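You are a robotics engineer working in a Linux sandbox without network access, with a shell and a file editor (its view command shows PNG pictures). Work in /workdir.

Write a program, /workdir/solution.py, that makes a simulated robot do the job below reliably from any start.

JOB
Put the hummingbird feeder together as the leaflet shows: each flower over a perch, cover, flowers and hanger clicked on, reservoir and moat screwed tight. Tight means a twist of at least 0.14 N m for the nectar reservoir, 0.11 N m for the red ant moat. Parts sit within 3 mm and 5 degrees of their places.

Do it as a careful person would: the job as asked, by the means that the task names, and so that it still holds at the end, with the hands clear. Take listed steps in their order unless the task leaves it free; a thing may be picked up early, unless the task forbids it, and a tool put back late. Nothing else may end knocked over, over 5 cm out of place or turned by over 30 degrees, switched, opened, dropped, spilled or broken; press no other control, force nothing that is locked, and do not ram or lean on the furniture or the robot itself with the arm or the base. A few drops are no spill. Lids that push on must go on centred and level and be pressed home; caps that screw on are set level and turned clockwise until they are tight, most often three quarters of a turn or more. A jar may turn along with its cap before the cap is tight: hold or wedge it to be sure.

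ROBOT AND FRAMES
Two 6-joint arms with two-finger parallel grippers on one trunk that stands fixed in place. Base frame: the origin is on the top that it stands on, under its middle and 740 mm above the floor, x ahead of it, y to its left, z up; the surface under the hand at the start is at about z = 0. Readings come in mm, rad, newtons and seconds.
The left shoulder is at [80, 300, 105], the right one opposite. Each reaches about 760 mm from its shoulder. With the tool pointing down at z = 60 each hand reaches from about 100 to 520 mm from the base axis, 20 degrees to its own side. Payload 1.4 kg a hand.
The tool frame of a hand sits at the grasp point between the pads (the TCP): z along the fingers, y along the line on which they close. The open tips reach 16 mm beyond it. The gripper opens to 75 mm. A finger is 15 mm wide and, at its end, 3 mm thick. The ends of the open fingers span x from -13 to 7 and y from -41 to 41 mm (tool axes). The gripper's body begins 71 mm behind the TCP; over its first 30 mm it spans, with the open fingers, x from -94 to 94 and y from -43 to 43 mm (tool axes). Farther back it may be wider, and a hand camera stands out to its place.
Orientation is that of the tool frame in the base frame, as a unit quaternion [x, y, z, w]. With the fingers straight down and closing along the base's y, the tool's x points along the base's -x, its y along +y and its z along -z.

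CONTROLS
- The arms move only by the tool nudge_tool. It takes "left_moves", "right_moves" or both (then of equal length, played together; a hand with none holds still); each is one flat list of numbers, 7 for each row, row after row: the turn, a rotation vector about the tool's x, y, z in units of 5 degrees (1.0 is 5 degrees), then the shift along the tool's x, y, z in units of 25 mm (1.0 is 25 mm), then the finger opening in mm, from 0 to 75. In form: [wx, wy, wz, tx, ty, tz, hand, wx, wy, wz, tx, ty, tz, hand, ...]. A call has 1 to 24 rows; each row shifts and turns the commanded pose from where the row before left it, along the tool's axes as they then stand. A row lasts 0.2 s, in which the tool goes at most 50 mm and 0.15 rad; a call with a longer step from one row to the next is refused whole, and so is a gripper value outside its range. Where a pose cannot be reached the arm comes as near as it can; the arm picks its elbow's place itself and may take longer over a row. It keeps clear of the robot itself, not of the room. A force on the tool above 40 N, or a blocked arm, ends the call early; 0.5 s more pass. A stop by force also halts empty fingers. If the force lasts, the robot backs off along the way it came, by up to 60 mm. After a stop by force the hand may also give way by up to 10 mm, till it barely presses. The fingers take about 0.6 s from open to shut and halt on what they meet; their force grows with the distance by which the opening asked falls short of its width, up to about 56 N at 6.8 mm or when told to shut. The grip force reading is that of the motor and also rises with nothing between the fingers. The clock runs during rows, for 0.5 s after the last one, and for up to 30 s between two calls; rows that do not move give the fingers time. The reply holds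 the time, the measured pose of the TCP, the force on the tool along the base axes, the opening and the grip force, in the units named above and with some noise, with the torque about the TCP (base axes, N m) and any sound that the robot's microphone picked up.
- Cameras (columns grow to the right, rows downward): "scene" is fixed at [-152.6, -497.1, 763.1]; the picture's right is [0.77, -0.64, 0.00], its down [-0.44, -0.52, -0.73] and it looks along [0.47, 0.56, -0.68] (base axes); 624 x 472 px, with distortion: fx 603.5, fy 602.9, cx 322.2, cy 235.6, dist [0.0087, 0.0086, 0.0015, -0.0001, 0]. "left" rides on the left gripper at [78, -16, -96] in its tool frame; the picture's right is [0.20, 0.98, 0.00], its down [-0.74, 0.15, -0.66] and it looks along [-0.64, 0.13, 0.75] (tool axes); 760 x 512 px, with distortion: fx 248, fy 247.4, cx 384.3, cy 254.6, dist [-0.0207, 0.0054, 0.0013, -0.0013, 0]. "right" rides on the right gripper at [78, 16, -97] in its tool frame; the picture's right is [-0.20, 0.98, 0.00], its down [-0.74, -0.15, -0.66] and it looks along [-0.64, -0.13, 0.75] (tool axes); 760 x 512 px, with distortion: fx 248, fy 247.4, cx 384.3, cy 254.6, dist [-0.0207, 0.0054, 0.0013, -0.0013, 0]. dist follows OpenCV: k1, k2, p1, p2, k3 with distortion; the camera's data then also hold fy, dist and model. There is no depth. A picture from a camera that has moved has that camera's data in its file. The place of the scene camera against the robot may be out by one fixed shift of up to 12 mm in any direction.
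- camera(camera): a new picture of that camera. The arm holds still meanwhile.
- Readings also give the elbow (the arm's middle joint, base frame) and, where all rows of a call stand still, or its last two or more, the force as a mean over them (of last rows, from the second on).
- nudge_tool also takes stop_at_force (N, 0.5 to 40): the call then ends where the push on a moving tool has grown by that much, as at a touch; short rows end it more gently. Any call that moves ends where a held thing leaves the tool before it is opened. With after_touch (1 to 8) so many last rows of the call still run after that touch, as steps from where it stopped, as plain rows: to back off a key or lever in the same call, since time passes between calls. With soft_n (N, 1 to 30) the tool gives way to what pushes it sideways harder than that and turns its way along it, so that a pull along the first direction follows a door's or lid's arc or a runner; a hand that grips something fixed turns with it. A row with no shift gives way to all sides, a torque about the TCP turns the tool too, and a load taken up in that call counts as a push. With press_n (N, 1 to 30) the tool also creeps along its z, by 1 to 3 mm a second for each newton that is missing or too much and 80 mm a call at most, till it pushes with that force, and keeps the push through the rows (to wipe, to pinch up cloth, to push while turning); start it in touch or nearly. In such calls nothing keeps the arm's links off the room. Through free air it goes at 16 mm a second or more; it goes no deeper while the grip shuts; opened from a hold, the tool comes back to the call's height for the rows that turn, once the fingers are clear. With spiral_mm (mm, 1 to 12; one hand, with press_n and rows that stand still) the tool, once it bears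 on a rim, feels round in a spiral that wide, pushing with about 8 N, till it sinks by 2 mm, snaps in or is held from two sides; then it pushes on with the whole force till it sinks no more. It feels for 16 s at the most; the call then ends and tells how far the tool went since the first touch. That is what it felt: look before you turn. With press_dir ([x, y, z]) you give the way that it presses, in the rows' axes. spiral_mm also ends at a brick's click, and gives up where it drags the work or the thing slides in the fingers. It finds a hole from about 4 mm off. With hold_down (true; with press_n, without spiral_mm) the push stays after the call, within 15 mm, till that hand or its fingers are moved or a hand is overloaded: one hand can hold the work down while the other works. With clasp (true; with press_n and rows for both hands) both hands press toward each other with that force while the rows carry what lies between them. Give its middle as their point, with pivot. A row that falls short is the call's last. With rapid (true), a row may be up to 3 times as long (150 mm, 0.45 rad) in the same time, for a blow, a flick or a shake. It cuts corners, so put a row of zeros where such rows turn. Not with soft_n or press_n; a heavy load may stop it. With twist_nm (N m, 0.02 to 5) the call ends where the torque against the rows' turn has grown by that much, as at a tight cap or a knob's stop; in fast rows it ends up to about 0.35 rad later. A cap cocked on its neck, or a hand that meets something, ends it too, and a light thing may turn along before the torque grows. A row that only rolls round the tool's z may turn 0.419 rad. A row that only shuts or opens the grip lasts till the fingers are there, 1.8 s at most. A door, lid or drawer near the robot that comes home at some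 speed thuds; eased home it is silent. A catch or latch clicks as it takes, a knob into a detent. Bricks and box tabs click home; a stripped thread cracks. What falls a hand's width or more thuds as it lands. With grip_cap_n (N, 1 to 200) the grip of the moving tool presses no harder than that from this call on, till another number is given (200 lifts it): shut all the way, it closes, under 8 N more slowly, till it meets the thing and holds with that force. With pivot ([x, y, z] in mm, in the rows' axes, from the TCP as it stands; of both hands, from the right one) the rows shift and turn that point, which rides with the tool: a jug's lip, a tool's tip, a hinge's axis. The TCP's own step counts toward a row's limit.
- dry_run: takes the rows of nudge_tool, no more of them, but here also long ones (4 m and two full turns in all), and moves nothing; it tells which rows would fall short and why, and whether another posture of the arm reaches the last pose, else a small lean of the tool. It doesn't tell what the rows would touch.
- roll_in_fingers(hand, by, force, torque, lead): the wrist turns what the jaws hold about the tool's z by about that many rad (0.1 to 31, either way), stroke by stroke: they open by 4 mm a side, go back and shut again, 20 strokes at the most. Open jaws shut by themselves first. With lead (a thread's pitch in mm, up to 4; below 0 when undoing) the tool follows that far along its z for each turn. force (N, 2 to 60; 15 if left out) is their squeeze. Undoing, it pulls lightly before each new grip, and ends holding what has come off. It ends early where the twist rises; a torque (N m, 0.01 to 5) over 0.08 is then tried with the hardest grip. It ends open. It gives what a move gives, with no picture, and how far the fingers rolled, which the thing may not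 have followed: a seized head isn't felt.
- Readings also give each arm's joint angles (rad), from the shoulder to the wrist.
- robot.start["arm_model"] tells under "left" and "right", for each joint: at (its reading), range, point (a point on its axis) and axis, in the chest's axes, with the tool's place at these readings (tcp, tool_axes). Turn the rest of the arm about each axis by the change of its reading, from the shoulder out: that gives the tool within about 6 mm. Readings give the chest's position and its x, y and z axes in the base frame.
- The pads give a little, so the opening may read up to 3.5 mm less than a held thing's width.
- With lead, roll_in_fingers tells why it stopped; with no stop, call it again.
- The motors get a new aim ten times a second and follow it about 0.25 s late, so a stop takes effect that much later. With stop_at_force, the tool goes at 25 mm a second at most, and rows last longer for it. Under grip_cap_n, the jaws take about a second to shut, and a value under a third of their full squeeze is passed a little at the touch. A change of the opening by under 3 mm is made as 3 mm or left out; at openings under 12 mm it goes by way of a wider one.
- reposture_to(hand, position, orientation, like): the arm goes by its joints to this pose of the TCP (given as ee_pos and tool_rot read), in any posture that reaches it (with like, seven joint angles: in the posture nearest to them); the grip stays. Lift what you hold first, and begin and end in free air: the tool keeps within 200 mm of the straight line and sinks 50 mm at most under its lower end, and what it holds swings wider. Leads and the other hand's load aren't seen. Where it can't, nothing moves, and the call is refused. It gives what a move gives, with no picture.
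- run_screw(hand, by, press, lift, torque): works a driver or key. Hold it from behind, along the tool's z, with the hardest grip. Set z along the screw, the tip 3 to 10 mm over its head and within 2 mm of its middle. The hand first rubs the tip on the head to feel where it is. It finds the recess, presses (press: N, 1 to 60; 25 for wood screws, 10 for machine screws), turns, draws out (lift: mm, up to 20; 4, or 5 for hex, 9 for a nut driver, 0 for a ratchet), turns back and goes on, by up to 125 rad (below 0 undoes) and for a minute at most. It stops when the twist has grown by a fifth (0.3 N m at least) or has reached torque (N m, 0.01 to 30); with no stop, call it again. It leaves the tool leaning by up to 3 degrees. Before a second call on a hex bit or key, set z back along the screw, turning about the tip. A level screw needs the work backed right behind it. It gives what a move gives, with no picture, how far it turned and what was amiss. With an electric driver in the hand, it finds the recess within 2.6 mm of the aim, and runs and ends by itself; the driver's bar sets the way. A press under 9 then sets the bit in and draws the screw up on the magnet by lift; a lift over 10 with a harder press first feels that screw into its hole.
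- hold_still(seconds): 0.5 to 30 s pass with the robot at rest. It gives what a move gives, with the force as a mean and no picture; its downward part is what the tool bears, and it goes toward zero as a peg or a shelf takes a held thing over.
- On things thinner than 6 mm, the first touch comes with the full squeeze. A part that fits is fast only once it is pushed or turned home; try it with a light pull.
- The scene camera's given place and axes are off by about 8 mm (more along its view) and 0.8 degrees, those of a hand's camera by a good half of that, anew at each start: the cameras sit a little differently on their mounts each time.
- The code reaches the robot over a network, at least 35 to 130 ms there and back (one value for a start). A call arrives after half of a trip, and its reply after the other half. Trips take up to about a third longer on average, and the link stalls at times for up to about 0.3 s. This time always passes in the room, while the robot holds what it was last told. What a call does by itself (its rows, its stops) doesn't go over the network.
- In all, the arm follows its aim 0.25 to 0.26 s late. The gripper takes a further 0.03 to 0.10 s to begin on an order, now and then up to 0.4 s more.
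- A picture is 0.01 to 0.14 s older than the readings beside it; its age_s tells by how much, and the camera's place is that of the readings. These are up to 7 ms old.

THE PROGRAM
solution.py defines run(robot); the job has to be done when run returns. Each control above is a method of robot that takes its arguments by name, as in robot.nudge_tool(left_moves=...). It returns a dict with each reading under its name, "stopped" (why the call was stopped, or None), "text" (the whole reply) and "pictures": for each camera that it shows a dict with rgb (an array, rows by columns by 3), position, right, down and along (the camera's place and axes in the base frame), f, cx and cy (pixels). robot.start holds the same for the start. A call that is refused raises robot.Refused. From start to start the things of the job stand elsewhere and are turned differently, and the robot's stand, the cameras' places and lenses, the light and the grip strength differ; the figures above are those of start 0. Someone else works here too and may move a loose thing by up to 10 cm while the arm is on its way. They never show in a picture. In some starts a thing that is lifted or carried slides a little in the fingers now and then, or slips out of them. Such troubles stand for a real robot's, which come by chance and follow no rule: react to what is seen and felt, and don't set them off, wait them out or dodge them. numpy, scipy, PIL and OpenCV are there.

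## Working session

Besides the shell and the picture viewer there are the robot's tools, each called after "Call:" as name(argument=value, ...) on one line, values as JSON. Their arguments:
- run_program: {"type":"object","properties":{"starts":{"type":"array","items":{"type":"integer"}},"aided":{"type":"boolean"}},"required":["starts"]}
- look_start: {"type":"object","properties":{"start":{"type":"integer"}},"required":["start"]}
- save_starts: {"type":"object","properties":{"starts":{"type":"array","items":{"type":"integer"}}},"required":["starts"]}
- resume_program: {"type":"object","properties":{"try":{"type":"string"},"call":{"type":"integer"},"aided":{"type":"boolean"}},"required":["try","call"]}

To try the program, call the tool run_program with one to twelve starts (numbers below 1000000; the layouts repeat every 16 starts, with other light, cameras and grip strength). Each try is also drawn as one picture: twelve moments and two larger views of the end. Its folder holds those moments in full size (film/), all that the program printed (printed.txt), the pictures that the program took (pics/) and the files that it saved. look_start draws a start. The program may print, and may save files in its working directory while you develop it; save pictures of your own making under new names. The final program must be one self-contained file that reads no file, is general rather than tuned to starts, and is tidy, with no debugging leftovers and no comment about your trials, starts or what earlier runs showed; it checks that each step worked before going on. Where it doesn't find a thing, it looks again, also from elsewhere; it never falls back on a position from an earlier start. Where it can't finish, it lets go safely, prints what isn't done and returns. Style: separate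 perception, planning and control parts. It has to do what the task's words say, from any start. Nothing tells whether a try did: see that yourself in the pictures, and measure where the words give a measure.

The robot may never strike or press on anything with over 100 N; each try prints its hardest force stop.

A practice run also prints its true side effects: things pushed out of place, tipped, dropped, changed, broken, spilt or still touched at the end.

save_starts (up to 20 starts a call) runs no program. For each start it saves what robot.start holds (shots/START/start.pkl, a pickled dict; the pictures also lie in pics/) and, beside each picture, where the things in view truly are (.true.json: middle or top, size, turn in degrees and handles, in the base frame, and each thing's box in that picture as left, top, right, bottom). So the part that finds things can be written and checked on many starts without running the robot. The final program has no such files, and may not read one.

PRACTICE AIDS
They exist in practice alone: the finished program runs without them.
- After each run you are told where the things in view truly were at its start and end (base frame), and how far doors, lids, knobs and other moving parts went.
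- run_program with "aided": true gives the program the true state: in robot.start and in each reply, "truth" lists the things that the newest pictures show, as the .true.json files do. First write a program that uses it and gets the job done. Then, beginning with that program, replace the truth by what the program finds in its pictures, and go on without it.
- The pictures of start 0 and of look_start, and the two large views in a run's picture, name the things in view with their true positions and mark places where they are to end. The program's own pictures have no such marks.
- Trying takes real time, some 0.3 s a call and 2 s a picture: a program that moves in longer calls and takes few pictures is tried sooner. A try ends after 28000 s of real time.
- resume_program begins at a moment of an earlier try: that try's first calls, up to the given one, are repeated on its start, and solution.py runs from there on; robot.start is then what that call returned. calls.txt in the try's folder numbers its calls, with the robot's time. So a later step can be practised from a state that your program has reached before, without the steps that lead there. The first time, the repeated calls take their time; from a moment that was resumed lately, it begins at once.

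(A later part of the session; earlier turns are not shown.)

```bash
cd /workdir && cat src/60_room.py src/65_grasps.py
```

```text
# ======================================================================================
# Planning: clearance, paths and viewpoints
# ======================================================================================

ROOMY = 40.0  # a gap this wide is as good as any
JOINT_REACH = np.array([400, 400, 330, 240, 190, 100])  # how far the hand moves for a radian of each joint
PARKED = backward(shift([205, 0, 185]) @ tool_down(0, 15 * DEG))


def other_side(side):
    return "right" if side == "left" else "left"


class Cluster:
    """Spheres that stand still, as an obstacle."""

    def __init__(self, spheres):
        self.centres, self.radii = spheres[:, :3], spheres[:, 3]
        self.low, self.high = (self.centres - spheres[:, 3:]).min(0), (self.centres + spheres[:, 3:]).max(0)

    def gaps(self, points, radii, limit):
        radii = np.broadcast_to(radii, points.shape[:-1])
        result = np.full(radii.shape, float(limit))
        near = norm(points - np.clip(points, self.low, self.high)) < radii + limit
        result[near] = (cdist(points[near], self.centres) - self.radii).min(1) - radii[near]
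        return result


@dataclass
class Clearance:
    """Gaps between an arm and its surroundings, one row for each posture."""
    things: np.ndarray
    robot: np.ndarray
    table: np.ndarray
    overhang: np.ndarray  # how far the arm stands out of the space that is known to have no walls

    @property
    def least(self):
        return np.c_[self.things, self.robot, self.table].min(1)


class Room:
    """What one arm can reach and what it has to keep clear of."""
    ROBOT_MARGIN, JOINT_MARGIN = 12, 1.5 * DEG

    def __init__(self, world, side, without=(), other_parked=False):
        self.side, self.arm, self.floor = side, world.arms[side], world.floor
        self.base, carried = self.arm.base.world, world.carried_by(self.arm)
        self.things = [body for body in world.bodies if body not in carried and body not in without]
        self.load = np.zeros((0, 4))
        for body in carried:
            if body not in without:
                points = body.kind.shape.samples(max(4, body.kind.shape.radius // 7))
                self.load = np.r_[self.load, np.c_[apply(inverse(self.arm.world) @ body.world, points),
                                                   np.ones(len(points))]]
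        other = world.arms[other_side(side)]
        self.clusters = [Cluster(POLE_SPHERES), Cluster(other.spheres(PARKED if other_parked else None, fingers=True))]
        errors = self.arm.errors(self.arm.angles)
        self.low, self.high = JOINT_LOW + errors.clip(min=0), JOINT_HIGH + errors.clip(max=0)

    def reach(self, tools):
        """Joint angles for tool poses, and by how much they stay within their ranges (below 0: not at all)."""
        q = backward(inverse(self.base) @ tools)
        return q, np.nan_to_num(np.minimum(q - self.low, self.high - q).min(-1) - self.JOINT_MARGIN, nan=-1)

    def clearance(self, q, opening):
        frames = self.base @ link_frames(q)
        links, link_radii = link_spheres(frames)
        hand = np.r_[hand_spheres(self.side, round(opening)), self.load]
        centres = np.concatenate([links[:, BASE_SPHERES:], apply(frames[:, 6], hand[:, :3])], 1)
        radii = np.r_[link_radii[BASE_SPHERES:], hand[:, 3]]
        bottoms = centres[..., Z] - radii
        things = np.full((len(q), len(self.things)), ROOMY)
        for column, body in enumerate(self.things):
            shape, middle = body.kind.shape, body.middle
            rows, spheres = np.nonzero(abs(centres[..., X] - middle[X]) < radii + shape.radius + ROOMY)
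            near = norm(centres[rows, spheres] - middle) < radii[spheres] + shape.radius + ROOMY
            rows, spheres = rows[near], spheres[near]
            gaps = shape.gaps(apply(inverse(body.world), centres[rows, spheres]), radii[spheres], ROOMY)
            np.minimum.at(things[:, column], rows, gaps)
        robot = [cluster.gaps(centres, radii, ROOMY + self.ROBOT_MARGIN).min(1) for cluster in self.clusters]
        outer = np.unique(np.r_[np.arange(0, len(hand), 7), np.flatnonzero(hand[:, 3] > 8)]) - len(hand)
        robot.append((norm(centres[:, outer, None] - links[:, None, :UPPER_SPHERES]) - radii[outer, None]
                      - link_radii[:UPPER_SPHERES]).min((1, 2)))
        robot = (np.min(robot, 0) - self.ROBOT_MARGIN).clip(max=ROOMY)
        bulky = radii > 8
        overhang = (self.floor.beyond(centres[:, bulky]) + radii[bulky]).max(1).clip(0)
        return Clearance(things, robot, bottoms.min(1), overhang)


def densified(start, end, step):
    return np.linspace(start, end, int(norm((end - start) * JOINT_REACH) / step) + 2)


def waypoints(room, start, goal, random):
    """Postures that a path may pass: above and behind both ends, and at random between them."""
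    ends = room.base @ forward(np.array([start, goal]))
    escapes = [shift(distance * direction / norm(direction)) @ tool for tool in ends for distance in (30, 65, 110)
               for direction in (UP, 0.2 * UP - tool[:3, Z], 1.2 * UP - tool[:3, Z])]
    count = 70
    blends = start + random.uniform(-0.1, 1.1, (count, 1)) * (goal - start)
    lifted = shift(random.normal(0, 35, (count, 3)) + random.uniform(30, 170, (count, 1)) * UP) @ forward(blends)
    drawn_in = (spin(blends[:, 0]) @ shift(random.uniform([160, 0, 110], [360, 0, 320], (count, 3)))
                @ tool_down(0, random.uniform(0, 1, count)))
    q = backward(np.concatenate([inverse(room.base) @ escapes, lifted, drawn_in]))
    q[-count:, 4:] = blends[:, 4:] * random.uniform(0, 1, (count, 2))
    return np.clip(q[np.isfinite(q).all(1)], room.low + room.JOINT_MARGIN, room.high - room.JOINT_MARGIN)


def find_path(room, goal, opening, random):
    """A path of joint angles to the goal and the gap all along it, or None. Loads are carried low."""
    def judge(q):
        clearance = room.clearance(q, opening)
        crowding = 0.5 * (ROOMY / clearance.least.clip(1, ROOMY) - 1) ** 2
        height = ramp(clearance.table, 55, 250) * (len(room.load) > 0)
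        return clearance.least, 1 + crowding + (clearance.overhang / 15) ** 2 + 2 * height
    nodes = np.r_[[room.arm.angles, goal], waypoints(room, room.arm.angles, goal, random)]
    gaps, rates = judge(nodes)
    if gaps[1] < -1:
        return None
    narrowest = min(5, gaps[:2].min() - 2)
    usable = (gaps > max(narrowest, 5)) | (np.arange(len(nodes)) < 2)
    nodes, rates = nodes[usable], np.r_[1, 1, rates[usable][2:]]
    costs = 25 + cdist(nodes * JOINT_REACH, nodes * JOINT_REACH) * np.minimum(rates, rates[:, None])
    checked, best, least = {}, None, np.inf
    for _ in range(120):
        totals, previous = dijkstra(costs, indices=0, return_predecessors=True)
        if totals[1] >= 0.85 * least:
            break
        legs, node = [], 1
        while node:
            legs.insert(0, (previous[node], node))
            node = previous[node]
        for a, b in legs:
            if (a, b) not in checked:
                q = densified(nodes[a], nodes[b], 7)
                gaps, rates = judge(q)
                checked[a, b], checked[b, a] = (q, gaps), (q[::-1], gaps[::-1])
                length = norm((nodes[b] - nodes[a]) * JOINT_REACH)
                costs[a, b] = costs[b, a] = 25 + length * rates.mean() if gaps.min() >= narrowest else np.inf
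        total = sum(costs[leg] for leg in legs)
        if total < least:
            best, least = legs, total
    if best is None:
        return None
    return tuple(np.concatenate([checked[leg][part][k > 0:] for k, leg in enumerate(best)]) for part in (0, 1))


def way_out(room, opening, distance):
    """The tool pose to which the open hand best draws back in a straight line."""
    tool, shares = room.arm.world, np.linspace(0, 1, 9)
    options = []
    for upward, backward_, sunk in ((1, 0, 0), (1, 0.6, 0), (0.5, 1, 0), (0, 1, 0), (-0.25, 1, 0), (0, 1, 1)):
        direction = upward * UP - backward_ * tool[:3, Z] * [1, 1, 1 - sunk] + 1e-6
        tools = shift(np.outer(shares, distance * direction / norm(direction))) @ tool
        q, spare = room.reach(tools)
        count = max(1, int(np.cumprod(spare > -room.JOINT_MARGIN / 2).sum()))
        clearance = room.clearance(np.nan_to_num(q[:count]), opening)
        gaps = clearance.least
        options.append((3 * min(gaps.min() - gaps[0], 0) + min(gaps[-1], 20) + count + 2 * upward
                        - clearance.overhang[-1] / 4, tools[count - 1]))
    return max(options, key=lambda option: option[0])[1]


def viewpoints(world, side, points, weights, distances, subjects=(), shunned=()):
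    """Postures from which the hand's camera sees the weighted points well, best first.

    The subjects are the things that the points belong to; shunned are camera places that didn't help.
    """
    room, mount, random, count = Room(world, side), world.cameras[side].pose, world.random, 2500
    weights = weights / weights.sum()
    aims = points[random.choice(len(points), count, p=weights)]
    outward = np.arctan2(*(aims - room.base[:3, 3])[:, 1::-1].T)
    turns = tool_down(outward + random.uniform(-1.8, 1.8, count), random.uniform(-0.5, 1.4, count))
    rays = random.uniform([-0.7, -0.75, 1], [0.7, -0.3, 1], (count, 3))
    offsets = rays / norm(rays)[:, None] * random.uniform(*distances, (count, 1))
    tools = shift(aims - (turns @ mount @ shift(offsets))[:, :3, 3]) @ turns
    q, spare = room.reach(tools)
    usable = np.flatnonzero((spare > 0.05) & (tools[:, Z, 3] > 70))[:600]
    q, cameras = q[usable], tools[usable] @ mount
    clearance, local = room.clearance(q, room.arm.width), apply(inverse(cameras), points)
    slopes = local[..., :2] / local[..., 2:].clip(1)
    framed = (abs(slopes[..., X]) < 1.25) & (abs(slopes[..., Y] + 0.52) < 0.4)
    steep = ramp((cameras[:, None, Z, 3] - points[:, Z] / 2) / norm(local), 0, 0.5)
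    worth = weights * framed * steep * (distances[0] / norm(local)).clip(max=1) ** 0.7
    costs = (clearance.overhang / 60 + 0.02 * norm(q - room.arm.angles) + 1 - ramp(clearance.least, 20, ROOMY)
             + sum(0.4 * ramp(-norm(cameras[:, :3, 3] - eye), -110, 0) for eye in shunned))
    values = np.where(clearance.least > 20, worth.sum(1) - costs, -np.inf)
    best = [index for index in np.argsort(-values)[:24] if np.isfinite(values[index])]
    other = world.arms[other_side(side)]
    spheres = np.r_[POLE_SPHERES, other.spheres()]
    solids = [(body.kind.shape, body.world) for body in world.bodies if body not in subjects]
    solids.append((hand_shapes(other.side, round(max(other.width, 1), 1))[0], other.world))
    for index in best:
        to_camera = inverse(cameras[index])
        depths = np.minimum(first_hits(slopes[index], [(shape, to_camera @ pose) for shape, pose in solids])[0],
                            sphere_depths(slopes[index], apply(to_camera, spheres[:, :3]), spheres[:, 3]))
        values[index] = worth[index] @ (depths > local[index, :, Z] - 3) - costs[index]
    return [(values[index], q[index]) for index in sorted(best, key=lambda index: -values[index])[:3]]
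# ======================================================================================
# Planning: grasps, regrasps and the work spot
# ======================================================================================

BEARINGS = np.arange(24) * 15 * DEG
FEEDER_RADIUS = 122


@dataclass(frozen=True)
class Grip:
    """A way to hold a part: by a round stretch of it, from any bearing and at various pitches."""
    kind: Kind
    height: float    # where on the part's axis the pads close
    depth: float     # the same point along the tool's z
    width: float
    opening: float
    force: float
    pitches: tuple   # degrees between the tool and the part's axis

    @lru_cache(maxsize=None)
    def grasps(self, side):
        """Tool poses in the part's frame, by bearing and pitch, and which of them touch the part only there."""
        poses = (shift(self.height * UP) @ tool_down(BEARINGS[:, None], np.array(self.pitches) * DEG)
                 @ shift(-self.depth * UP))
        clear = np.ones(poses.shape[:2], bool)
        for opening in (self.opening, self.width + 7):
            hand = hand_spheres(side, round(opening))
            points = apply(poses.reshape(-1, 4, 4), hand[:, :3])
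            clear &= (self.kind.shape.gaps(points, hand[:, 3], 3).min(1) > 1.2).reshape(clear.shape)
        return poses, clear


FROM_ABOVE = (-30, -20, -10, 0, 10, 20, 28, 36, 43, 49)
GRIPS = {grip.kind: grip for grip in (
    Grip(BASIN, 15.5, 8, 10, 32, 45, FROM_ABOVE),
    Grip(BAFFLE, 14, 8, 20.6, 40, 35, FROM_ABOVE),
    Grip(COVER, 23, 8, 37.6, 58, 45, FROM_ABOVE),
    Grip(PERCH, 13, 8, 15.6, 32, 30, FROM_ABOVE),
    Grip(FLOWER, 18, 8, 26.7, 44, 40, FROM_ABOVE),
    Grip(RESERVOIR, 92, 1, 58, 75, 25, (50, 58, 66, 74, 82, 90, 105, 120, 135)),
    Grip(MOAT, 13, 7, 49, 68, 25, FROM_ABOVE),
    Grip(HANGER, 12.5, 7.5, 16.8, 38, 25, (60, 68, 76, 84, 92, 104, 116, 128, 140)))}
# The grips for screwing or pressing a part that stands on the feeder.
TOP_GRIPS = {grip.kind: grip for grip in (
    GRIPS[COVER], GRIPS[FLOWER],
    Grip(RESERVOIR, 108, 2, 58, 75, 22, (5, 10, 15, 20, 25, 30)),
    Grip(MOAT, 14, 6, 49, 75, 22, (20, 24, 28, 32, 36, 42)),
    Grip(HANGER, 14.5, 8, 16.8, 38, 35, (20, 24, 28, 32, 36, 42)))}


def equivalents(pose, period):
    """The pose with all the turns about its own z that look the same."""
    return pose[..., None, :, :] @ spin(BEARINGS[::max(1, round(period / BEARINGS[1]))])


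def nearest_equivalent(pose, like, period):
    turn = heading(inverse(pose) @ like)
    return pose @ spin(np.round(turn / period) * period if period else turn)


def is_loose(body):
    """Whether it is a part that lies about and may be put elsewhere."""
    return body.kind in PARTS and body.kind is not BASIN and not body.parent


class Bench:
    """Rates tool poses for one arm; lower is better, and infinite is impossible."""
    BLOCKED = 7

    def __init__(self, world, side, body, opening, fixed=()):
        self.room = Room(world, side, without=[body, *world.carried_by(body)], other_parked=True)
        self.opening = opening
        self.loose = np.array([is_loose(thing) and thing not in fixed for thing in self.room.things], bool)

    def costs(self, tools, lift, allowed=True, collisions=True):
        """Cost of having the open hand at each pose and `lift` above it."""
        hand = hand_spheres(self.room.side, round(self.opening))
        result = np.full(tools.shape[:-2], np.inf)
        usable = allowed & (tools[..., Z, Z] < 0.1)
        usable[usable] = (tools[usable][:, Z] @ np.c_[hand[:, :3], np.ones(len(hand))].T
                          > 1.3 * hand[:, 3] + 1).all(1)
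        q, spare = self.room.reach(np.stack([tools[usable], raised(tools[usable], lift)]))
        reached = spare.min(0) > 0
        usable[usable], q, spare = reached, q[:, reached], spare.min(0)[reached]
        tilts = np.arccos(-tools[usable][:, Z, Z].clip(-1, 1))
        costs = 0.8 * ramp(-spare, -0.3, 0) ** 2 + 0.6 * tilts ** 2 + 2 * tools[usable][:, Z, Y] ** 2
        costs += 0.5 * ramp(-q[0, :, 2], -0.9, -0.4)
        if collisions and len(costs):
            low, high = (self.room.clearance(angles, self.opening) for angles in q)
            gaps, robot = np.minimum(low.things, high.things), np.minimum(low.robot, high.robot)
            costs += np.where(gaps > 2, 1.2 * ramp(-gaps, -14, -2) ** 2, np.where(self.loose, self.BLOCKED, np.inf)).sum(1)
            costs += np.where(robot > 2, ramp(-robot, -25, -2) ** 2, np.inf) + high.overhang / 20
        result[usable] = costs
        return result

    def blockers(self, tool, lift):
        q = self.room.reach(np.stack([tool, raised(tool, lift)]))[0]
        gaps = self.room.clearance(q, self.opening).things.min(0)
        return [thing for thing, gap in zip(self.room.things, gaps) if gap <= 2]


def crowding(world, body, pose, margin):
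    """The things on the table that would be too near to a part at that pose."""
    points = apply(pose, body.kind.shape.samples(5))
    return [thing for thing in world.bodies if thing is not body and not thing.parent and thing is not world.feeder
            and thing.kind.shape.gaps(apply(inverse(thing.world), points), 0, margin).min() < margin]


def free_spots(world, body, keep_clear, count=14):
    """Places on the table, well apart, where a part can be put down. keep_clear lists (centre, radius)."""
    radius = body.kind.shape.radius
    spots = lattice(np.arange(110, 500, 20), np.arange(-460, 461, 20), [12])
    gaps = np.minimum(Cluster(POLE_SPHERES).gaps(spots, radius + 20, ROOMY), 20 - radius - world.floor.beyond(spots))
    for thing in world.bodies:
        if thing is not body:
            gaps = np.minimum(gaps, thing.kind.shape.gaps(apply(inverse(thing.world), spots), radius, ROOMY))
    for centre, keep in keep_clear:
        gaps = np.minimum(gaps, norm(spots[:, :2] - centre[:2]) - radius - keep + 18)
    reaches = np.array([norm(spots - arm.base.world[:3, 3]) for arm in world.arms.values()])
    values = np.where((gaps > 18) & (reaches.min(0) > 110 + radius),
                      gaps / ROOMY - ramp(reaches.min(0), 330, 520) - 0.5 * ramp(reaches.max(0), 450, 600), -np.inf)
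    chosen = []
    while len(chosen) < count and np.isfinite(values.max()):
        chosen.append(spots[values.argmax(), :2])
        values[norm(spots[:, :2] - chosen[-1]) < 55] = -np.inf
    return np.reshape(chosen, (-1, 2))


def resting_poses(kind, spots):
    """The poses in which a part can be laid down at the spots."""
    return np.reshape([shift(spot) @ spin(yaw) @ rest for spot in spots for rest in kind.rests
                       for yaw in np.arange(0, max(kind.period_at(rest), 1e-3), 30 * DEG)], (-1, 4, 4))


@dataclass
class Goals:
    """Where a part is to go."""
    poses: np.ndarray
    costs: np.ndarray = 0.0
    lift: float = 30               # the height from which it is lowered there
    steepness: float = np.pi       # the most that the tool may lean there
    keep_clear: tuple = ()         # circles (centre, radius) in which it is not put down on the way


@dataclass
class Move:
    """A tool pose at which to take a part or to let it go."""
    side: str
    tool: np.ndarray
    lift: float
    cost: float
    blockers: list
    goal: int = None


class Router:
    """Finds the hands, grasps and stopovers on the table by which a part gets to one of its goals."""
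    STOPOVER = 1.6

    def __init__(self, world, body, goals, fixed=()):
        self.world, self.body, self.goals, self.grip = world, body, goals, GRIPS[body.kind]
        self.benches = {side: Bench(world, side, body, self.grip.opening, fixed) for side in SIDES}
        self.crowds = [crowding(world, body, pose, 8) for pose in goals.poses]
        self.goal_costs = goals.costs + np.array([
            sum(Bench.BLOCKED if is_loose(thing) and thing not in fixed else np.inf for thing in crowd)
            for crowd in self.crowds])
        self.checked = set()

    def grasp_costs(self, poses, lift, steepness=np.pi, collisions=True):
        """Costs by pose, hand, bearing and pitch."""
        costs = []
        for side, bench in self.benches.items():
            grasps, clear = self.grip.grasps(side)
            tools = poses[:, None, None] @ grasps
            costs.append(bench.costs(tools, lift, clear & (tools[..., Z, Z] <= -np.cos(steepness)), collisions))
        return np.stack(costs, 1)

    def pooled(self, costs):
        """Gives each grasp the least cost of those that hold the part in a way that looks the same."""
        step = max(1, round(self.body.kind.period / BEARINGS[1]))
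        alike = costs.reshape(*costs.shape[:-2], -1, step, costs.shape[-1])
        return np.broadcast_to(alike.min(-3, keepdims=True), alike.shape).reshape(costs.shape)

    @cached_property
    def finishing(self):
        """Costs by goal, hand, bearing and pitch of setting the part in its place."""
        costs = self.grasp_costs(self.goals.poses, self.goals.lift, self.goals.steepness)
        return self.pooled(costs) + self.goal_costs[:, None, None, None]

    @cached_property
    def stopovers(self):
        return resting_poses(self.body.kind, free_spots(self.world, self.body, self.goals.keep_clear))

    @cached_property
    def handling(self):
        """Costs of the grasps at the stopovers. Collisions are looked into only where it matters."""
        return self.pooled(self.grasp_costs(self.stopovers, 35, collisions=False))

    def onward(self):
        """For each stopover, the cost of getting on from there."""
        holding = self.finishing.min(0)
        for _ in range(3):
            resting = (self.handling + holding).min((1, 2, 3)) + self.STOPOVER
            holding = np.minimum(holding, (self.handling + resting[:, None, None, None]).min(0))
        return resting

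    def best_stopover(self, arrival, limit):
        """The stopover with the least cost of arriving (a function) and getting on, if that is under a limit."""
        while limit > self.STOPOVER + 0.6 and len(self.stopovers):
            totals = arrival() + self.onward()
            best = totals.argmin()
            if totals[best] >= limit:
                break
            if best in self.checked:
                return best, totals[best]
            self.checked.add(best)
            self.handling[best] = self.pooled(self.grasp_costs(self.stopovers[best][None], 35))[0]
        return None, limit

    def pick(self, shunned=()):
        """The grasp with which to take the part where it lies, or None. Shunned tool poses didn't work."""
        pose, sides = self.body.world, list(SIDES)
        tools = pose @ self.grip.grasps(sides[0])[0]
        tips = apply(pose, self.grip.height * UP)[Z] + self.grip.depth - 16
        lift = np.clip(apply(pose, self.body.kind.shape.vertices)[:, Z].max() + 18 - tips, 32, 60)
        taking = self.grasp_costs(pose[None], lift)[0]
        for side, tool in shunned:
            taking[sides.index(side)] += 1.5 * (norm((tools - tool)[..., :3, :3].reshape(*tools.shape[:2], 9)) < 0.6) \
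                * (norm(tools[..., :3, 3] - tool[:3, 3]) < 30)
        direct = taking + self.finishing
        stopover, cost = self.best_stopover(lambda: (taking + self.handling).min((1, 2, 3)), direct.min())
        if not np.isfinite(cost):
            return None
        totals = direct if stopover is None else (taking + self.handling[stopover])[None]
        goal, hand, bearing, pitch = np.unravel_index(totals.argmin(), totals.shape)
        bench, tool = self.benches[sides[hand]], tools[bearing, pitch]
        blockers = bench.blockers(tool, lift)
        if stopover is None:
            blockers += self.finish(sides[hand], inverse(pose) @ tool).blockers
        return Move(sides[hand], tool, lift, cost, blockers)

    def finish(self, side, grasp):
        """The best way to set the part on a goal with the grasp that it has."""
        bench, tools = self.benches[side], equivalents(self.goals.poses, self.body.kind.period) @ grasp
        costs = bench.costs(tools, self.goals.lift, tools[..., Z, Z] <= -np.cos(self.goals.steepness + 4 * DEG))
        costs += self.goal_costs[:, None]
        best = np.unravel_index(costs.argmin(), costs.shape)
        blockers = bench.blockers(tools[best], self.goals.lift) + self.crowds[best[0]] if costs[best] < np.inf else []
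        return Move(side, tools[best], self.goals.lift, costs[best], blockers, best[0])

    def place(self):
        """Where to bring the part that is in a hand: to a goal, or else to a stopover. None if nowhere."""
        side, grasp = self.body.parent.side, inverse(self.body.pose)
        direct = self.finish(side, grasp)
        if not direct.blockers and direct.cost < self.STOPOVER + 2:
            return direct
        tools = equivalents(self.stopovers, self.body.kind.period) @ grasp
        costs = self.benches[side].costs(tools, 35)
        costs[costs > Bench.BLOCKED] = np.inf
        stopover, cost = self.best_stopover(lambda: costs.min(1), np.inf if direct.blockers else direct.cost)
        if stopover is None and (direct.blockers or cost == np.inf):
            stopover = costs.min(1).argmin() if np.isfinite(costs).any() else None
            return None if stopover is None else Move(side, tools[stopover, costs[stopover].argmin()], 35, cost, [])
        return direct if stopover is None else Move(side, tools[stopover, costs[stopover].argmin()], 35, cost, [])


def top_grasp_costs(world, body, pose):
    """Tool poses for screwing or pressing a part at a pose on the feeder, and their costs, for each hand."""
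    grip, result = TOP_GRIPS[body.kind], {}
    for side in SIDES:
        grasps, clear = grip.grasps(side)
        tools = pose[..., None, None, :, :] @ grasps
        bench = Bench(world, side, body, grip.opening, fixed=world.bodies)
        result[side] = tools, bench.costs(tools, 6, clear & (tools[..., Z, Z] < -np.cos(43 * DEG)))
    return result


def plan_press(world, body, pose):
    """The hand and the tool pose with which to press a part home, or None."""
    options = [(costs.min(), side, tools[np.unravel_index(costs.argmin(), costs.shape)])
               for side, (tools, costs) in top_grasp_costs(world, body, pose).items()]
    cost, side, tool = min(options, key=lambda option: option[0])
    return Move(side, tool, 6, cost, []) if np.isfinite(cost) else None


def plan_stroke(world, body, pose):
    """The hand and the tool pose from which a part can be turned farthest clockwise, and how far; or None."""
    best, most = None, 0
    for side, (tools, costs) in top_grasp_costs(world, body, pose).items():
        for first, pitch in np.argwhere(costs < 3):
            run = costs[(first - np.arange(10)) % len(BEARINGS), pitch]
            count = int(np.cumprod(run < 3).sum())
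            value = count - 1 - 3 * run[:count].mean()
            if count > 2 and (best is None or value > most):
                best, most = (Move(side, tools[first, pitch], 6, 0, []), (count - 1) * BEARINGS[1]), value
    return best


def choose_site(world, basin):
    """A pose for the basin where both arms work well and few things have to be put aside."""
    places = lattice(np.arange(225, 380, 5), np.arange(-130, 131, 5), [12])
    costs = ((places[:, X] - 285) / 45) ** 2 + (places[:, Y] / 65) ** 2
    for body in world.bodies:
        if body.root is not basin:
            gaps = body.kind.shape.gaps(apply(inverse(body.world), places), 0, 200)
            if body.kind in PARTS:
                costs += 0.7 * ramp(-gaps, -110, -100) + 0.4 * ramp(-gaps, -145, -110)
            else:
                costs += (ramp(-gaps, -FEEDER_RADIUS - (60 if body.kind is LEAFLET else 35), -FEEDER_RADIUS) * 4) ** 2
    return shift(places[costs.argmin(), :2]) @ spin(QUARTER / 2)
```

```bash
cd /workdir && cat dev/lib2.py dev/data.py dev/tape.py dev/replay.py; ls runs | tail -30; ls shots; ls exp* 2>/dev/null; ls
```

```text
import sys;sys.path.insert(0,'/workdir/dev')
from lib1 import rv,logR,Rx,Ry,Rz,down,SGN,LO,HI,q_from,fk,ik,Rot
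import numpy as np,pickle,glob,os,cv2
from eng import T,inv,app
D=np.radians
def chain(side,q):
    p=np.array([60,300*SGN[side],105.]);A=[np.array([0,0,1.])];O=[p];R=Rz(q[0]);p=p+R@[20,0,0];C=[]
    for i,v in((1,[0,0,264]),(2,[-60,0,245]),(3,[0,0,74])):
        A.append(R[:,1]);O.append(p);R=R@Ry(q[i]);n=p+R@v;C.append((p+n)/2);p=n
    A.append(R[:,0]);O.append(p);R=R@Rx(q[4]);A.append(R[:,2]);O.append(p);R=R@Rz(q[5]);C+= [p+R@[0,0,15],p+R@[0,0,70]]
    return np.array(A),np.array(O),np.array(C)
def grav(side,q):
    A,O,C=chain(side,q);m=np.array([1.47,0.98,0.47,0.4,0.6]);t=np.zeros(6)
    for j in range(1,6):
        for k in range(j-1,5): t[j]+=A[j]@np.cross((C[k]-O[j])/1000,[0,0,-9.81*m[k]])
    return t
CAL=dict(right=dict(off=D([-0.07,1.5,-1.0,-1.2,-0.97,-2.35]),base=[0.23,-1.65,0,-2.5,-1,1],comp=D([0,0.03,0.17,0.38,1.1,0])),
 left=dict(off=D([0.58,-0.36,-0.57,-1.8,0.81,5.94]),base=[-0.12,-0.56,0,-15.1,-5.7,-6.7],comp=D([0,0.08,-0.22,0.92,1.72,0])))
def baseT(side):
    b=CAL[side]['base'];B=T(None,[60,300*SGN[side],0]);return B@T(rv(D(b[:3])),b[3:])@inv(B)
def model(side,q):
    c=CAL[side];return baseT(side)@T(*fk(side,q+c['off']+c['comp']*grav(side,q))[::-1])
def solve(side,X,m=0.01):
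    c=CAL[side];Y=inv(baseT(side))@X;q0=ik(side,Y[:3,3],Y[:3,:3])
    if q0 is None: return None
    q=q0-c['off']
    for i in range(2): q=q0-c['off']-c['comp']*grav(side,q)
    return q if (q>LO+m).all() and (q<HI-m).all() else None
SKIP=('_ee_pos','_tool_rot','_wrist_','_grip_w','_grasp_f','_joint a','_elbow','chest','clock','text','truth','pictures','joints allow','mean force','stops so far','stopped in row')
DB=D([.04,.1,.2,.4,.45,.35])
class Rig:
    def __init__(s,robot,resume=None):
        s.r=robot;s.n=0;s.log=[];s.hist={};s.pics=[];s.L=Arm(s,'left');s.R=Arm(s,'right');s.truth={}
        if resume:
            h=pickle.load(open(f'/workdir/runs/{resume[0]}/hist.pkl','rb'));s.hist=h;s.n=resume[1]
            for a,st in zip((s.L,s.R),h[s.n]): a.cp,a.cR,a.grip,a.bias=st;a.upd(st_d) if False else None
        if 'left_ee_pos' in robot.start: s.upd(robot.start)
        if not resume:
            for a in(s.L,s.R): a.cp=a.p.copy();a.cR=a.Rm.copy()
    def upd(s,d):
        s.d=d
        for a in(s.L,s.R): a.upd(d)
    def call(s,name,**kw):
        d=getattr(s.r,name)(**kw);s.n+=1
        if 'left_ee_pos' in d: s.upd(d)
        extra={k:v for k,v in d.items() if not any(t in k for t in SKIP) and v is not None and k!='taken'}
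        if extra: print(f'   [{s.n}]',str(extra).replace('; the commanded pose is now the measured one','')[:260])
        if 'left_ee_pos' in d: s.log.append((name,{k:v for k,v in kw.items() if 'moves' not in k},[(a.qc,a.q,a.F,a.M,d.get(a.side+'_mean force')) for a in(s.L,s.R)]));pickle.dump(s.log,open('calls.pkl','wb'))
        return d
    def save(s):
        s.hist[s.n]=[(a.cp,a.cR,a.grip,a.bias.copy()) for a in(s.L,s.R)];pickle.dump(s.hist,open('hist.pkl','wb'))
    def mark(s,tag):
        s.call('hold_still',seconds=0.5);s.save();print('== MARK',tag,s.n)
    def pic(s,cam,tag='',names=()):
        d=s.call('camera',camera=cam);p=d['pictures'][cam];a=s.L if cam=='left' else s.R
        s.pics.append(dict(cam=cam,tag=tag,pic=p,q=a.q,w=a.w,truth=d.get('truth')));pickle.dump(s.pics,open('pics.pkl','wb'))
        for t in d.get('truth') or []:
            if any(n in t['name'] for n in names) and np.linalg.norm(np.array(t['centre'][:2])-a.X[:2,3])<(330 if t['name'] not in('green perch','yellow flower port') else 40): print('     T',tag,t['name'],t['centre'],'yaw',t['yaw'],'tilt',t['tilt'],t['foot_top_z'])
        return d
class Arm:
    def __init__(s,rig,side): s.g=rig;s.side=side;s.grip=75;s.bias=np.zeros(6);s.slack=np.zeros(6)
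    def upd(s,d):
        k=s.side;s.p=np.array(d[k+'_ee_pos']);s.Rm=Rot.from_quat(d[k+'_tool_rot']).as_matrix();s.q=q_from(k,d[k+'_joint angles'])
        q=ik(k,s.p,s.Rm)
        s.w=d[k+'_grip_width'];s.gf=d[k+'_grasp_force'];s.F=np.array(d[k+'_wrist_force']);s.M=np.array(d[k+'_wrist_torque']);s.X=model(k,s.q)
    @property
    def qc(s): return ik(s.side,s.cp,s.cR)
    @property
    def Xc(s): return model(s.side,s.qc-s.bias)
    def rep(s,tag,X=None):
        e='' if X is None else f'err {(s.X[:3,3]-X[:3,3]).round(1)} {np.degrees(logR(s.X[:3,:3]@X[:3,:3].T)).round(1)}'
        print(f'[{s.g.n}]',s.side[0],tag,'p',s.X[:3,3].round(1),e,'F',s.F,'M',s.M,'w',s.w,s.gf)
    def rows(s,qs):
        rows=[]
        for q in qs:
            s.slack=np.clip(s.slack+q+s.bias-s.qc,-DB,DB);p,R=fk(s.side,q+s.bias);rows+=list(logR(s.cR.T@R)/D(5))+list(s.cR.T@(p-s.cp)/25)+[s.grip];s.cp=p;s.cR=R
        return [float(x) for x in rows]
    def resync(s): s.cp=s.p.copy();s.cR=s.Rm.copy();s.bias=np.zeros(6);s.slack=np.zeros(6)
    def play(s,qs,**kw):
        for i in range(0,len(qs),24):
            d=s.g.call('nudge_tool',**{s.side+'_moves':s.rows(qs[i:i+24])},**kw)
            if d['stopped']: s.resync();break
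        return d
    def line(s,X,step=25,astep=.1,grip=None,**kw):
        if grip is not None: s.grip=grip
        A=s.Xc;w=logR(A[:3,:3].T@X[:3,:3]);n=int(max(1,np.ceil(np.linalg.norm(X[:3,3]-A[:3,3])/step),np.ceil(np.linalg.norm(w)/astep)))
        qs=[solve(s.side,T(A[:3,:3]@rv(w*i/n),A[:3,3]+(X[:3,3]-A[:3,3])*i/n)) for i in range(1,n+1)]
        assert all(q is not None for q in qs),'unreachable line'
        return s.play(qs+qs[-1:],**kw)
    def joint(s,X,grip=None,**kw):
        if grip is not None: s.grip=grip
        q1=solve(s.side,X);assert q1 is not None,'unreachable'
        s.bias=np.zeros(6);q0=s.qc;n=1
        while True:
            qs=[q0+(q1-q0)*i/n for i in range(n+1)];P=[fk(s.side,q) for q in qs]
            if all(np.linalg.norm(a[0]-b[0])<35 and np.linalg.norm(logR(a[1].T@b[1]))<0.13 for a,b in zip(P,P[1:])): break
            n+=1
        return s.play(qs[1:]+[q1],**kw)
    def settle(s,X,n=4,tol=.8):
        q=solve(s.side,X);es=[]
        for i in range(n):
            es.append(round(np.linalg.norm(s.X[:3,3]-X[:3,3]),1))
            if es[-1]<tol and abs(q-s.q).max()<D(.7): break
            e=q-s.q;s.bias=s.qc-q+np.where(abs(e)>D(.1),.9*e+DB*np.sign(e)-s.slack,0);s.bias=np.clip(s.bias,-D(3),D(3));s.play([q,q])
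        s.rep(f'settle{[float(e) for e in es]}',X)
    def hand(s,w,**kw):
        s.grip=w;d=s.g.call('nudge_tool',**{s.side+'_moves':[0,0,0,0,0,0,w]*2},**kw);s.rep('hand');return d
    def dn(s): return [float(x) for x in -s.X[2,:3]]
    def turn(s,c,deg,step=5,dz=0,**kw):
        A=s.Xc;n=int(np.ceil(abs(deg)/step));C=T(None,c)
        qs=[solve(s.side,up(C@T(Rz(D(deg*i/n)))@inv(C)@A,dz*i/n)) for i in range(1,n+1)];assert all(q is not None for q in qs),'turn'
        y0=s.X[:3,:3];d=s.play(qs,**kw);s.rep('turn %.1f'%np.degrees(logR(s.X[:3,:3]@y0.T)[2]));return d
    def press(s,n,rows=8,**kw):
        d=s.g.call('nudge_tool',**{s.side+'_moves':[0,0,0,0,0,0,s.grip]*rows},press_n=n,press_dir=s.dn(),**kw);s.rep(f'press{n}')
        return d
def P(p,yaw=0,pitch=0): return T(down(yaw,pitch),p)
def up(X,h): return T(None,[0,0,h])@X
K=np.array([350,350,350,11,11,11.])
def tq(side,q,p,F):
    A,O,C=chain(side,q);return np.array([a@np.cross((p-o)/1000,F) for a,o in zip(A,O)])
def push(s,X,f,f0,ahead=0,rows=4):
    """hold orientation of X, zero lateral force, f down"""
    c=CAL[s.side]['comp'];p=X[:3,3]+X[:3,2]*ahead
    t0=tq(s.side,s.q,p,[0,0,-f0]);t1=tq(s.side,s.q,p,[0,0,-f])
    now=model(s.side,s.q-c*t0);Y=T(X[:3,:3],app(now,[0,0,ahead])-X[:3,2]*ahead)
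    q=solve(s.side,Y)+t1*(c+1/K);s.bias=np.zeros(6);q0=s.qc
    d=s.play([q0+(q-q0)*k/rows for k in range(1,rows+1)]+[q,q,q]);now=model(s.side,s.q-c*t1)
    print('   push',f,'p',now[:3,3].round(1),'rot',np.degrees(logR(now[:3,:3]@X[:3,:3].T)).round(1),'F',d.get(s.side+'_mean force'),'M',s.M);return d
import sys;sys.path[:0]=['/workdir/build','/workdir/dev']
from core import *
import pickle,json,glob,tape,time
from sheet import sheet
np.set_printoptions(suppress=True,precision=2,linewidth=170)
NAMES={'feeder basin':BASIN,'white baffle ring':BAFFLE,'green perch':PERCH,'feeder cover':COVER,'yellow flower port':FLOWER,'nectar reservoir':RESERVOIR,'red ant moat':MOAT,'hanger':HANGER,'drying block':BLOCK,'leaflet':LEAFLET}
def true_pose(t):
    k=NAMES[t['name']];a=t['yaw']*DEG+{BASIN:45,COVER:45,RESERVOIR:180,LEAFLET:90}.get(k,0)*DEG
    return k,shift(t['centre'][:2])@spin(a)@k.rests[0]
def things(s): return json.load(open(f'/workdir/shots/{s%16}/pics/000_scene.true.json'))['things']
def start(s): return pickle.load(open(f'/workdir/shots/{s}/start.pkl','rb'))
def surveys(): return {int(f.split('start')[1].split('/')[0]):f for f in sorted(glob.glob('/workdir/runs/040*/tape.pkl'))}
def u8(rgb,g=1): return (255*(np.clip(rgb,0,255)/255)**g).astype(np.uint8)
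import pickle,time
class Recorder:
    """wraps the robot and appends every call to tape.pkl"""
    def __init__(s,robot,hide_truth=True):
        s.note=None;s._r=robot;s.Refused=robot.Refused;s.n=0;s._f=open('tape.pkl','wb');s.truth=None;s.start=robot.start;s._put('start',{},robot.start);s.note=None
    def _put(s,name,kw,d):
        pickle.dump((name,kw,dict(d),s.note),s._f);s._f.flush()
        if d.get('truth') is not None: s.truth=d['truth']
    def __getattr__(s,name):
        def call(**kw):
            d=getattr(s._r,name)(**kw);s.n+=1;s._put(name,kw,d);return d
        return call
def read(path):
    out=[]
    with open(path,'rb') as f:
        while True:
            try: out.append(pickle.load(f))
            except (EOFError,pickle.UnpicklingError): return out
import sys;sys.path.insert(0,'/workdir/dev')
from data import *
import core
def compare(w,T,verbose=True):
    pairs=[];extra=[]
    for b in w.bodies:
        c=[(norm(apply(P,k.shape.middle)-b.middle),i) for i,(k,P) in enumerate(T) if k is b.kind];e,i=min(c)
        (pairs if e<70 else extra).append((b,T[i][1],i))
    C=[p for p in pairs if p[0].confirmed and p[0].kind is not LEAFLET];G=np.eye(4)
    if len(C)>2:
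        A=np.array([p[0].middle for p in C])[:,:2];B=np.array([apply(p[1],p[0].kind.shape.middle) for p in C])[:,:2];a,b=A-A.mean(0),B-B.mean(0)
        G=shift(B.mean(0))@spin(np.arctan2((a[:,0]*b[:,1]-a[:,1]*b[:,0]).sum(),(a*b).sum()))@shift(-A.mean(0))
    out=[]
    for b,P,i in sorted(pairs,key=lambda p:p[0].kind.name):
        e=norm(apply(G,b.middle)-apply(P,b.kind.shape.middle));per=b.kind.period_at(P);per=np.pi if b.kind in(RESERVOIR,HANGER) else per
        v=lambda M:np.arctan2(M[1,2],M[0,2]) if abs(P[2,2])<.9 else heading(M)
        dy=wrap(v(G@b.world)-v(P),per or 1e-9)/DEG
        out.append(f"{b.kind.name[:3]}{'' if b.confirmed else '?'}{e:.0f}"+(f'/{dy:.0f}°' if abs(dy)>3 else ''))
    got={p[2] for p in pairs}
    return ' '.join(out)+' | false: '+' '.join(b.kind.name[:3]+('!!' if b.confirmed else '') for b,_,_ in extra)+' | unseen: '+' '.join(k.name[:3] for i,(k,P) in enumerate(T) if i not in got)
def draw(w,pic,scale=1):
    v=w.view(pic);im=u8(cv2.resize(pic.rgb,None,fx=scale,fy=scale,interpolation=cv2.INTER_CUBIC),.75)
    for i,(sh,pose) in enumerate(v.solids[:-4]):
        o=trace(pic,v.solids,i);b=v.bodies[i] if i<len(v.bodies) else None
        col=(255,255,0) if b is None else (0,255,255) if b.seen else (0,0,255) if b.confirmed else (255,0,255)
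        for u in pic.pixels(apply(pose,o.points)): cv2.circle(im,tuple((((u+.5)*scale-.5)*16).astype(int).tolist()),9,col,-1,cv2.LINE_AA,4)
    return im
def closeup(v,solids,i,kinds,n=480,reach=2):
    pic=v.picture;sh,P=solids[i];u=pic.pixels(apply(P,sh.vertices)).clip(0,pic.size);c=(u.min(0)+u.max(0))/2;h=(u.max(0)-u.min(0)).max()*.6+3;k=n/2/h
    im=u8(cv2.warpAffine(pic.rgb,np.array([[k,0,n/2-k*c[0]],[0,k,n/2-k*c[1]]]),(n,n),flags=cv2.INTER_CUBIC))
    o,con=visible_outline(v,solids,i,kinds)
    if len(o)<3: return im
    X_=apply(P,o.points);off,st=find_edges(pic,pic.pixels(X_),o.normals,con,reach);on=edge_equations(pic,P,o,con,reach)[2]
    for u,nn,f,s_,ok,out in zip(pic.pixels(X_),o.normals,off,st,on,con.any(1)):
        a=tuple((((u-c)*k+n/2)*16).astype(int).tolist());b=tuple((((u+nn*f-c)*k+n/2)*16).astype(int).tolist())
        col=((0,255,0) if out else (0,200,255)) if ok else (255,0,0) if s_>2 else (0,0,255)
        cv2.circle(im,a,16,col,-1,cv2.LINE_AA,4);cv2.line(im,a,b,col,1,cv2.LINE_AA,4)
    return im
def replay(s,verbose=False,show=()):
    Tp=tape.read(surveys()[s]);T=[true_pose(t) for t in things(s)];t0=time.time();w=World(Tp[0][2]);k=0;ims=[]
    if verbose: print('start',f'{time.time()-t0:.1f}s',compare(w,T))
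    if -1 in show: ims+=[draw(w,Picture(c,Tp[0][2]['pictures'][c])) for c in('scene','left','right')]
    for n,kw,d,_ in Tp[1:]:
        if n=='camera':
            t1=time.time();pic=Picture(kw['camera'],d['pictures'][kw['camera']]);w.observe(pic)
            if verbose: print(k,kw['camera'][0],f'{time.time()-t1:.1f}s',compare(w,T))
            if k in show: ims.append(draw(w,pic))
            k+=1
        else:
            for side,a in w.arms.items(): a.move_to(read_joints(side,d))
    print('S',s,f'{time.time()-t0:.0f}s',compare(w,T))
    if ims: sheet(ims,3,'/tmp/s.png')
    return w
if __name__=='__main__':
    if len(sys.argv)>1: replay(int(sys.argv[1]),True,eval(sys.argv[2]) if len(sys.argv)>2 else ())
    else:
        for s in surveys(): replay(s)
029_start0
030_start0
031_start0
032_start0
033_start0
034_start0
035_start0
036_start0
037_start0
038_start0
039_start0
039_start1
039_start10
039_start11
039_start2
039_start3
039_start4
039_start5
039_start6
039_start7
039_start8
039_start9
040_start10
040_start11
040_start12
040_start14
040_start2
040_start3
040_start6
040_start8
0
1
10
11
12
13
14
15
2
3
4
5
6
7
8
9
build
dev
lay.py
map.py
pics
runs
shots
solution.py
src
start0
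```

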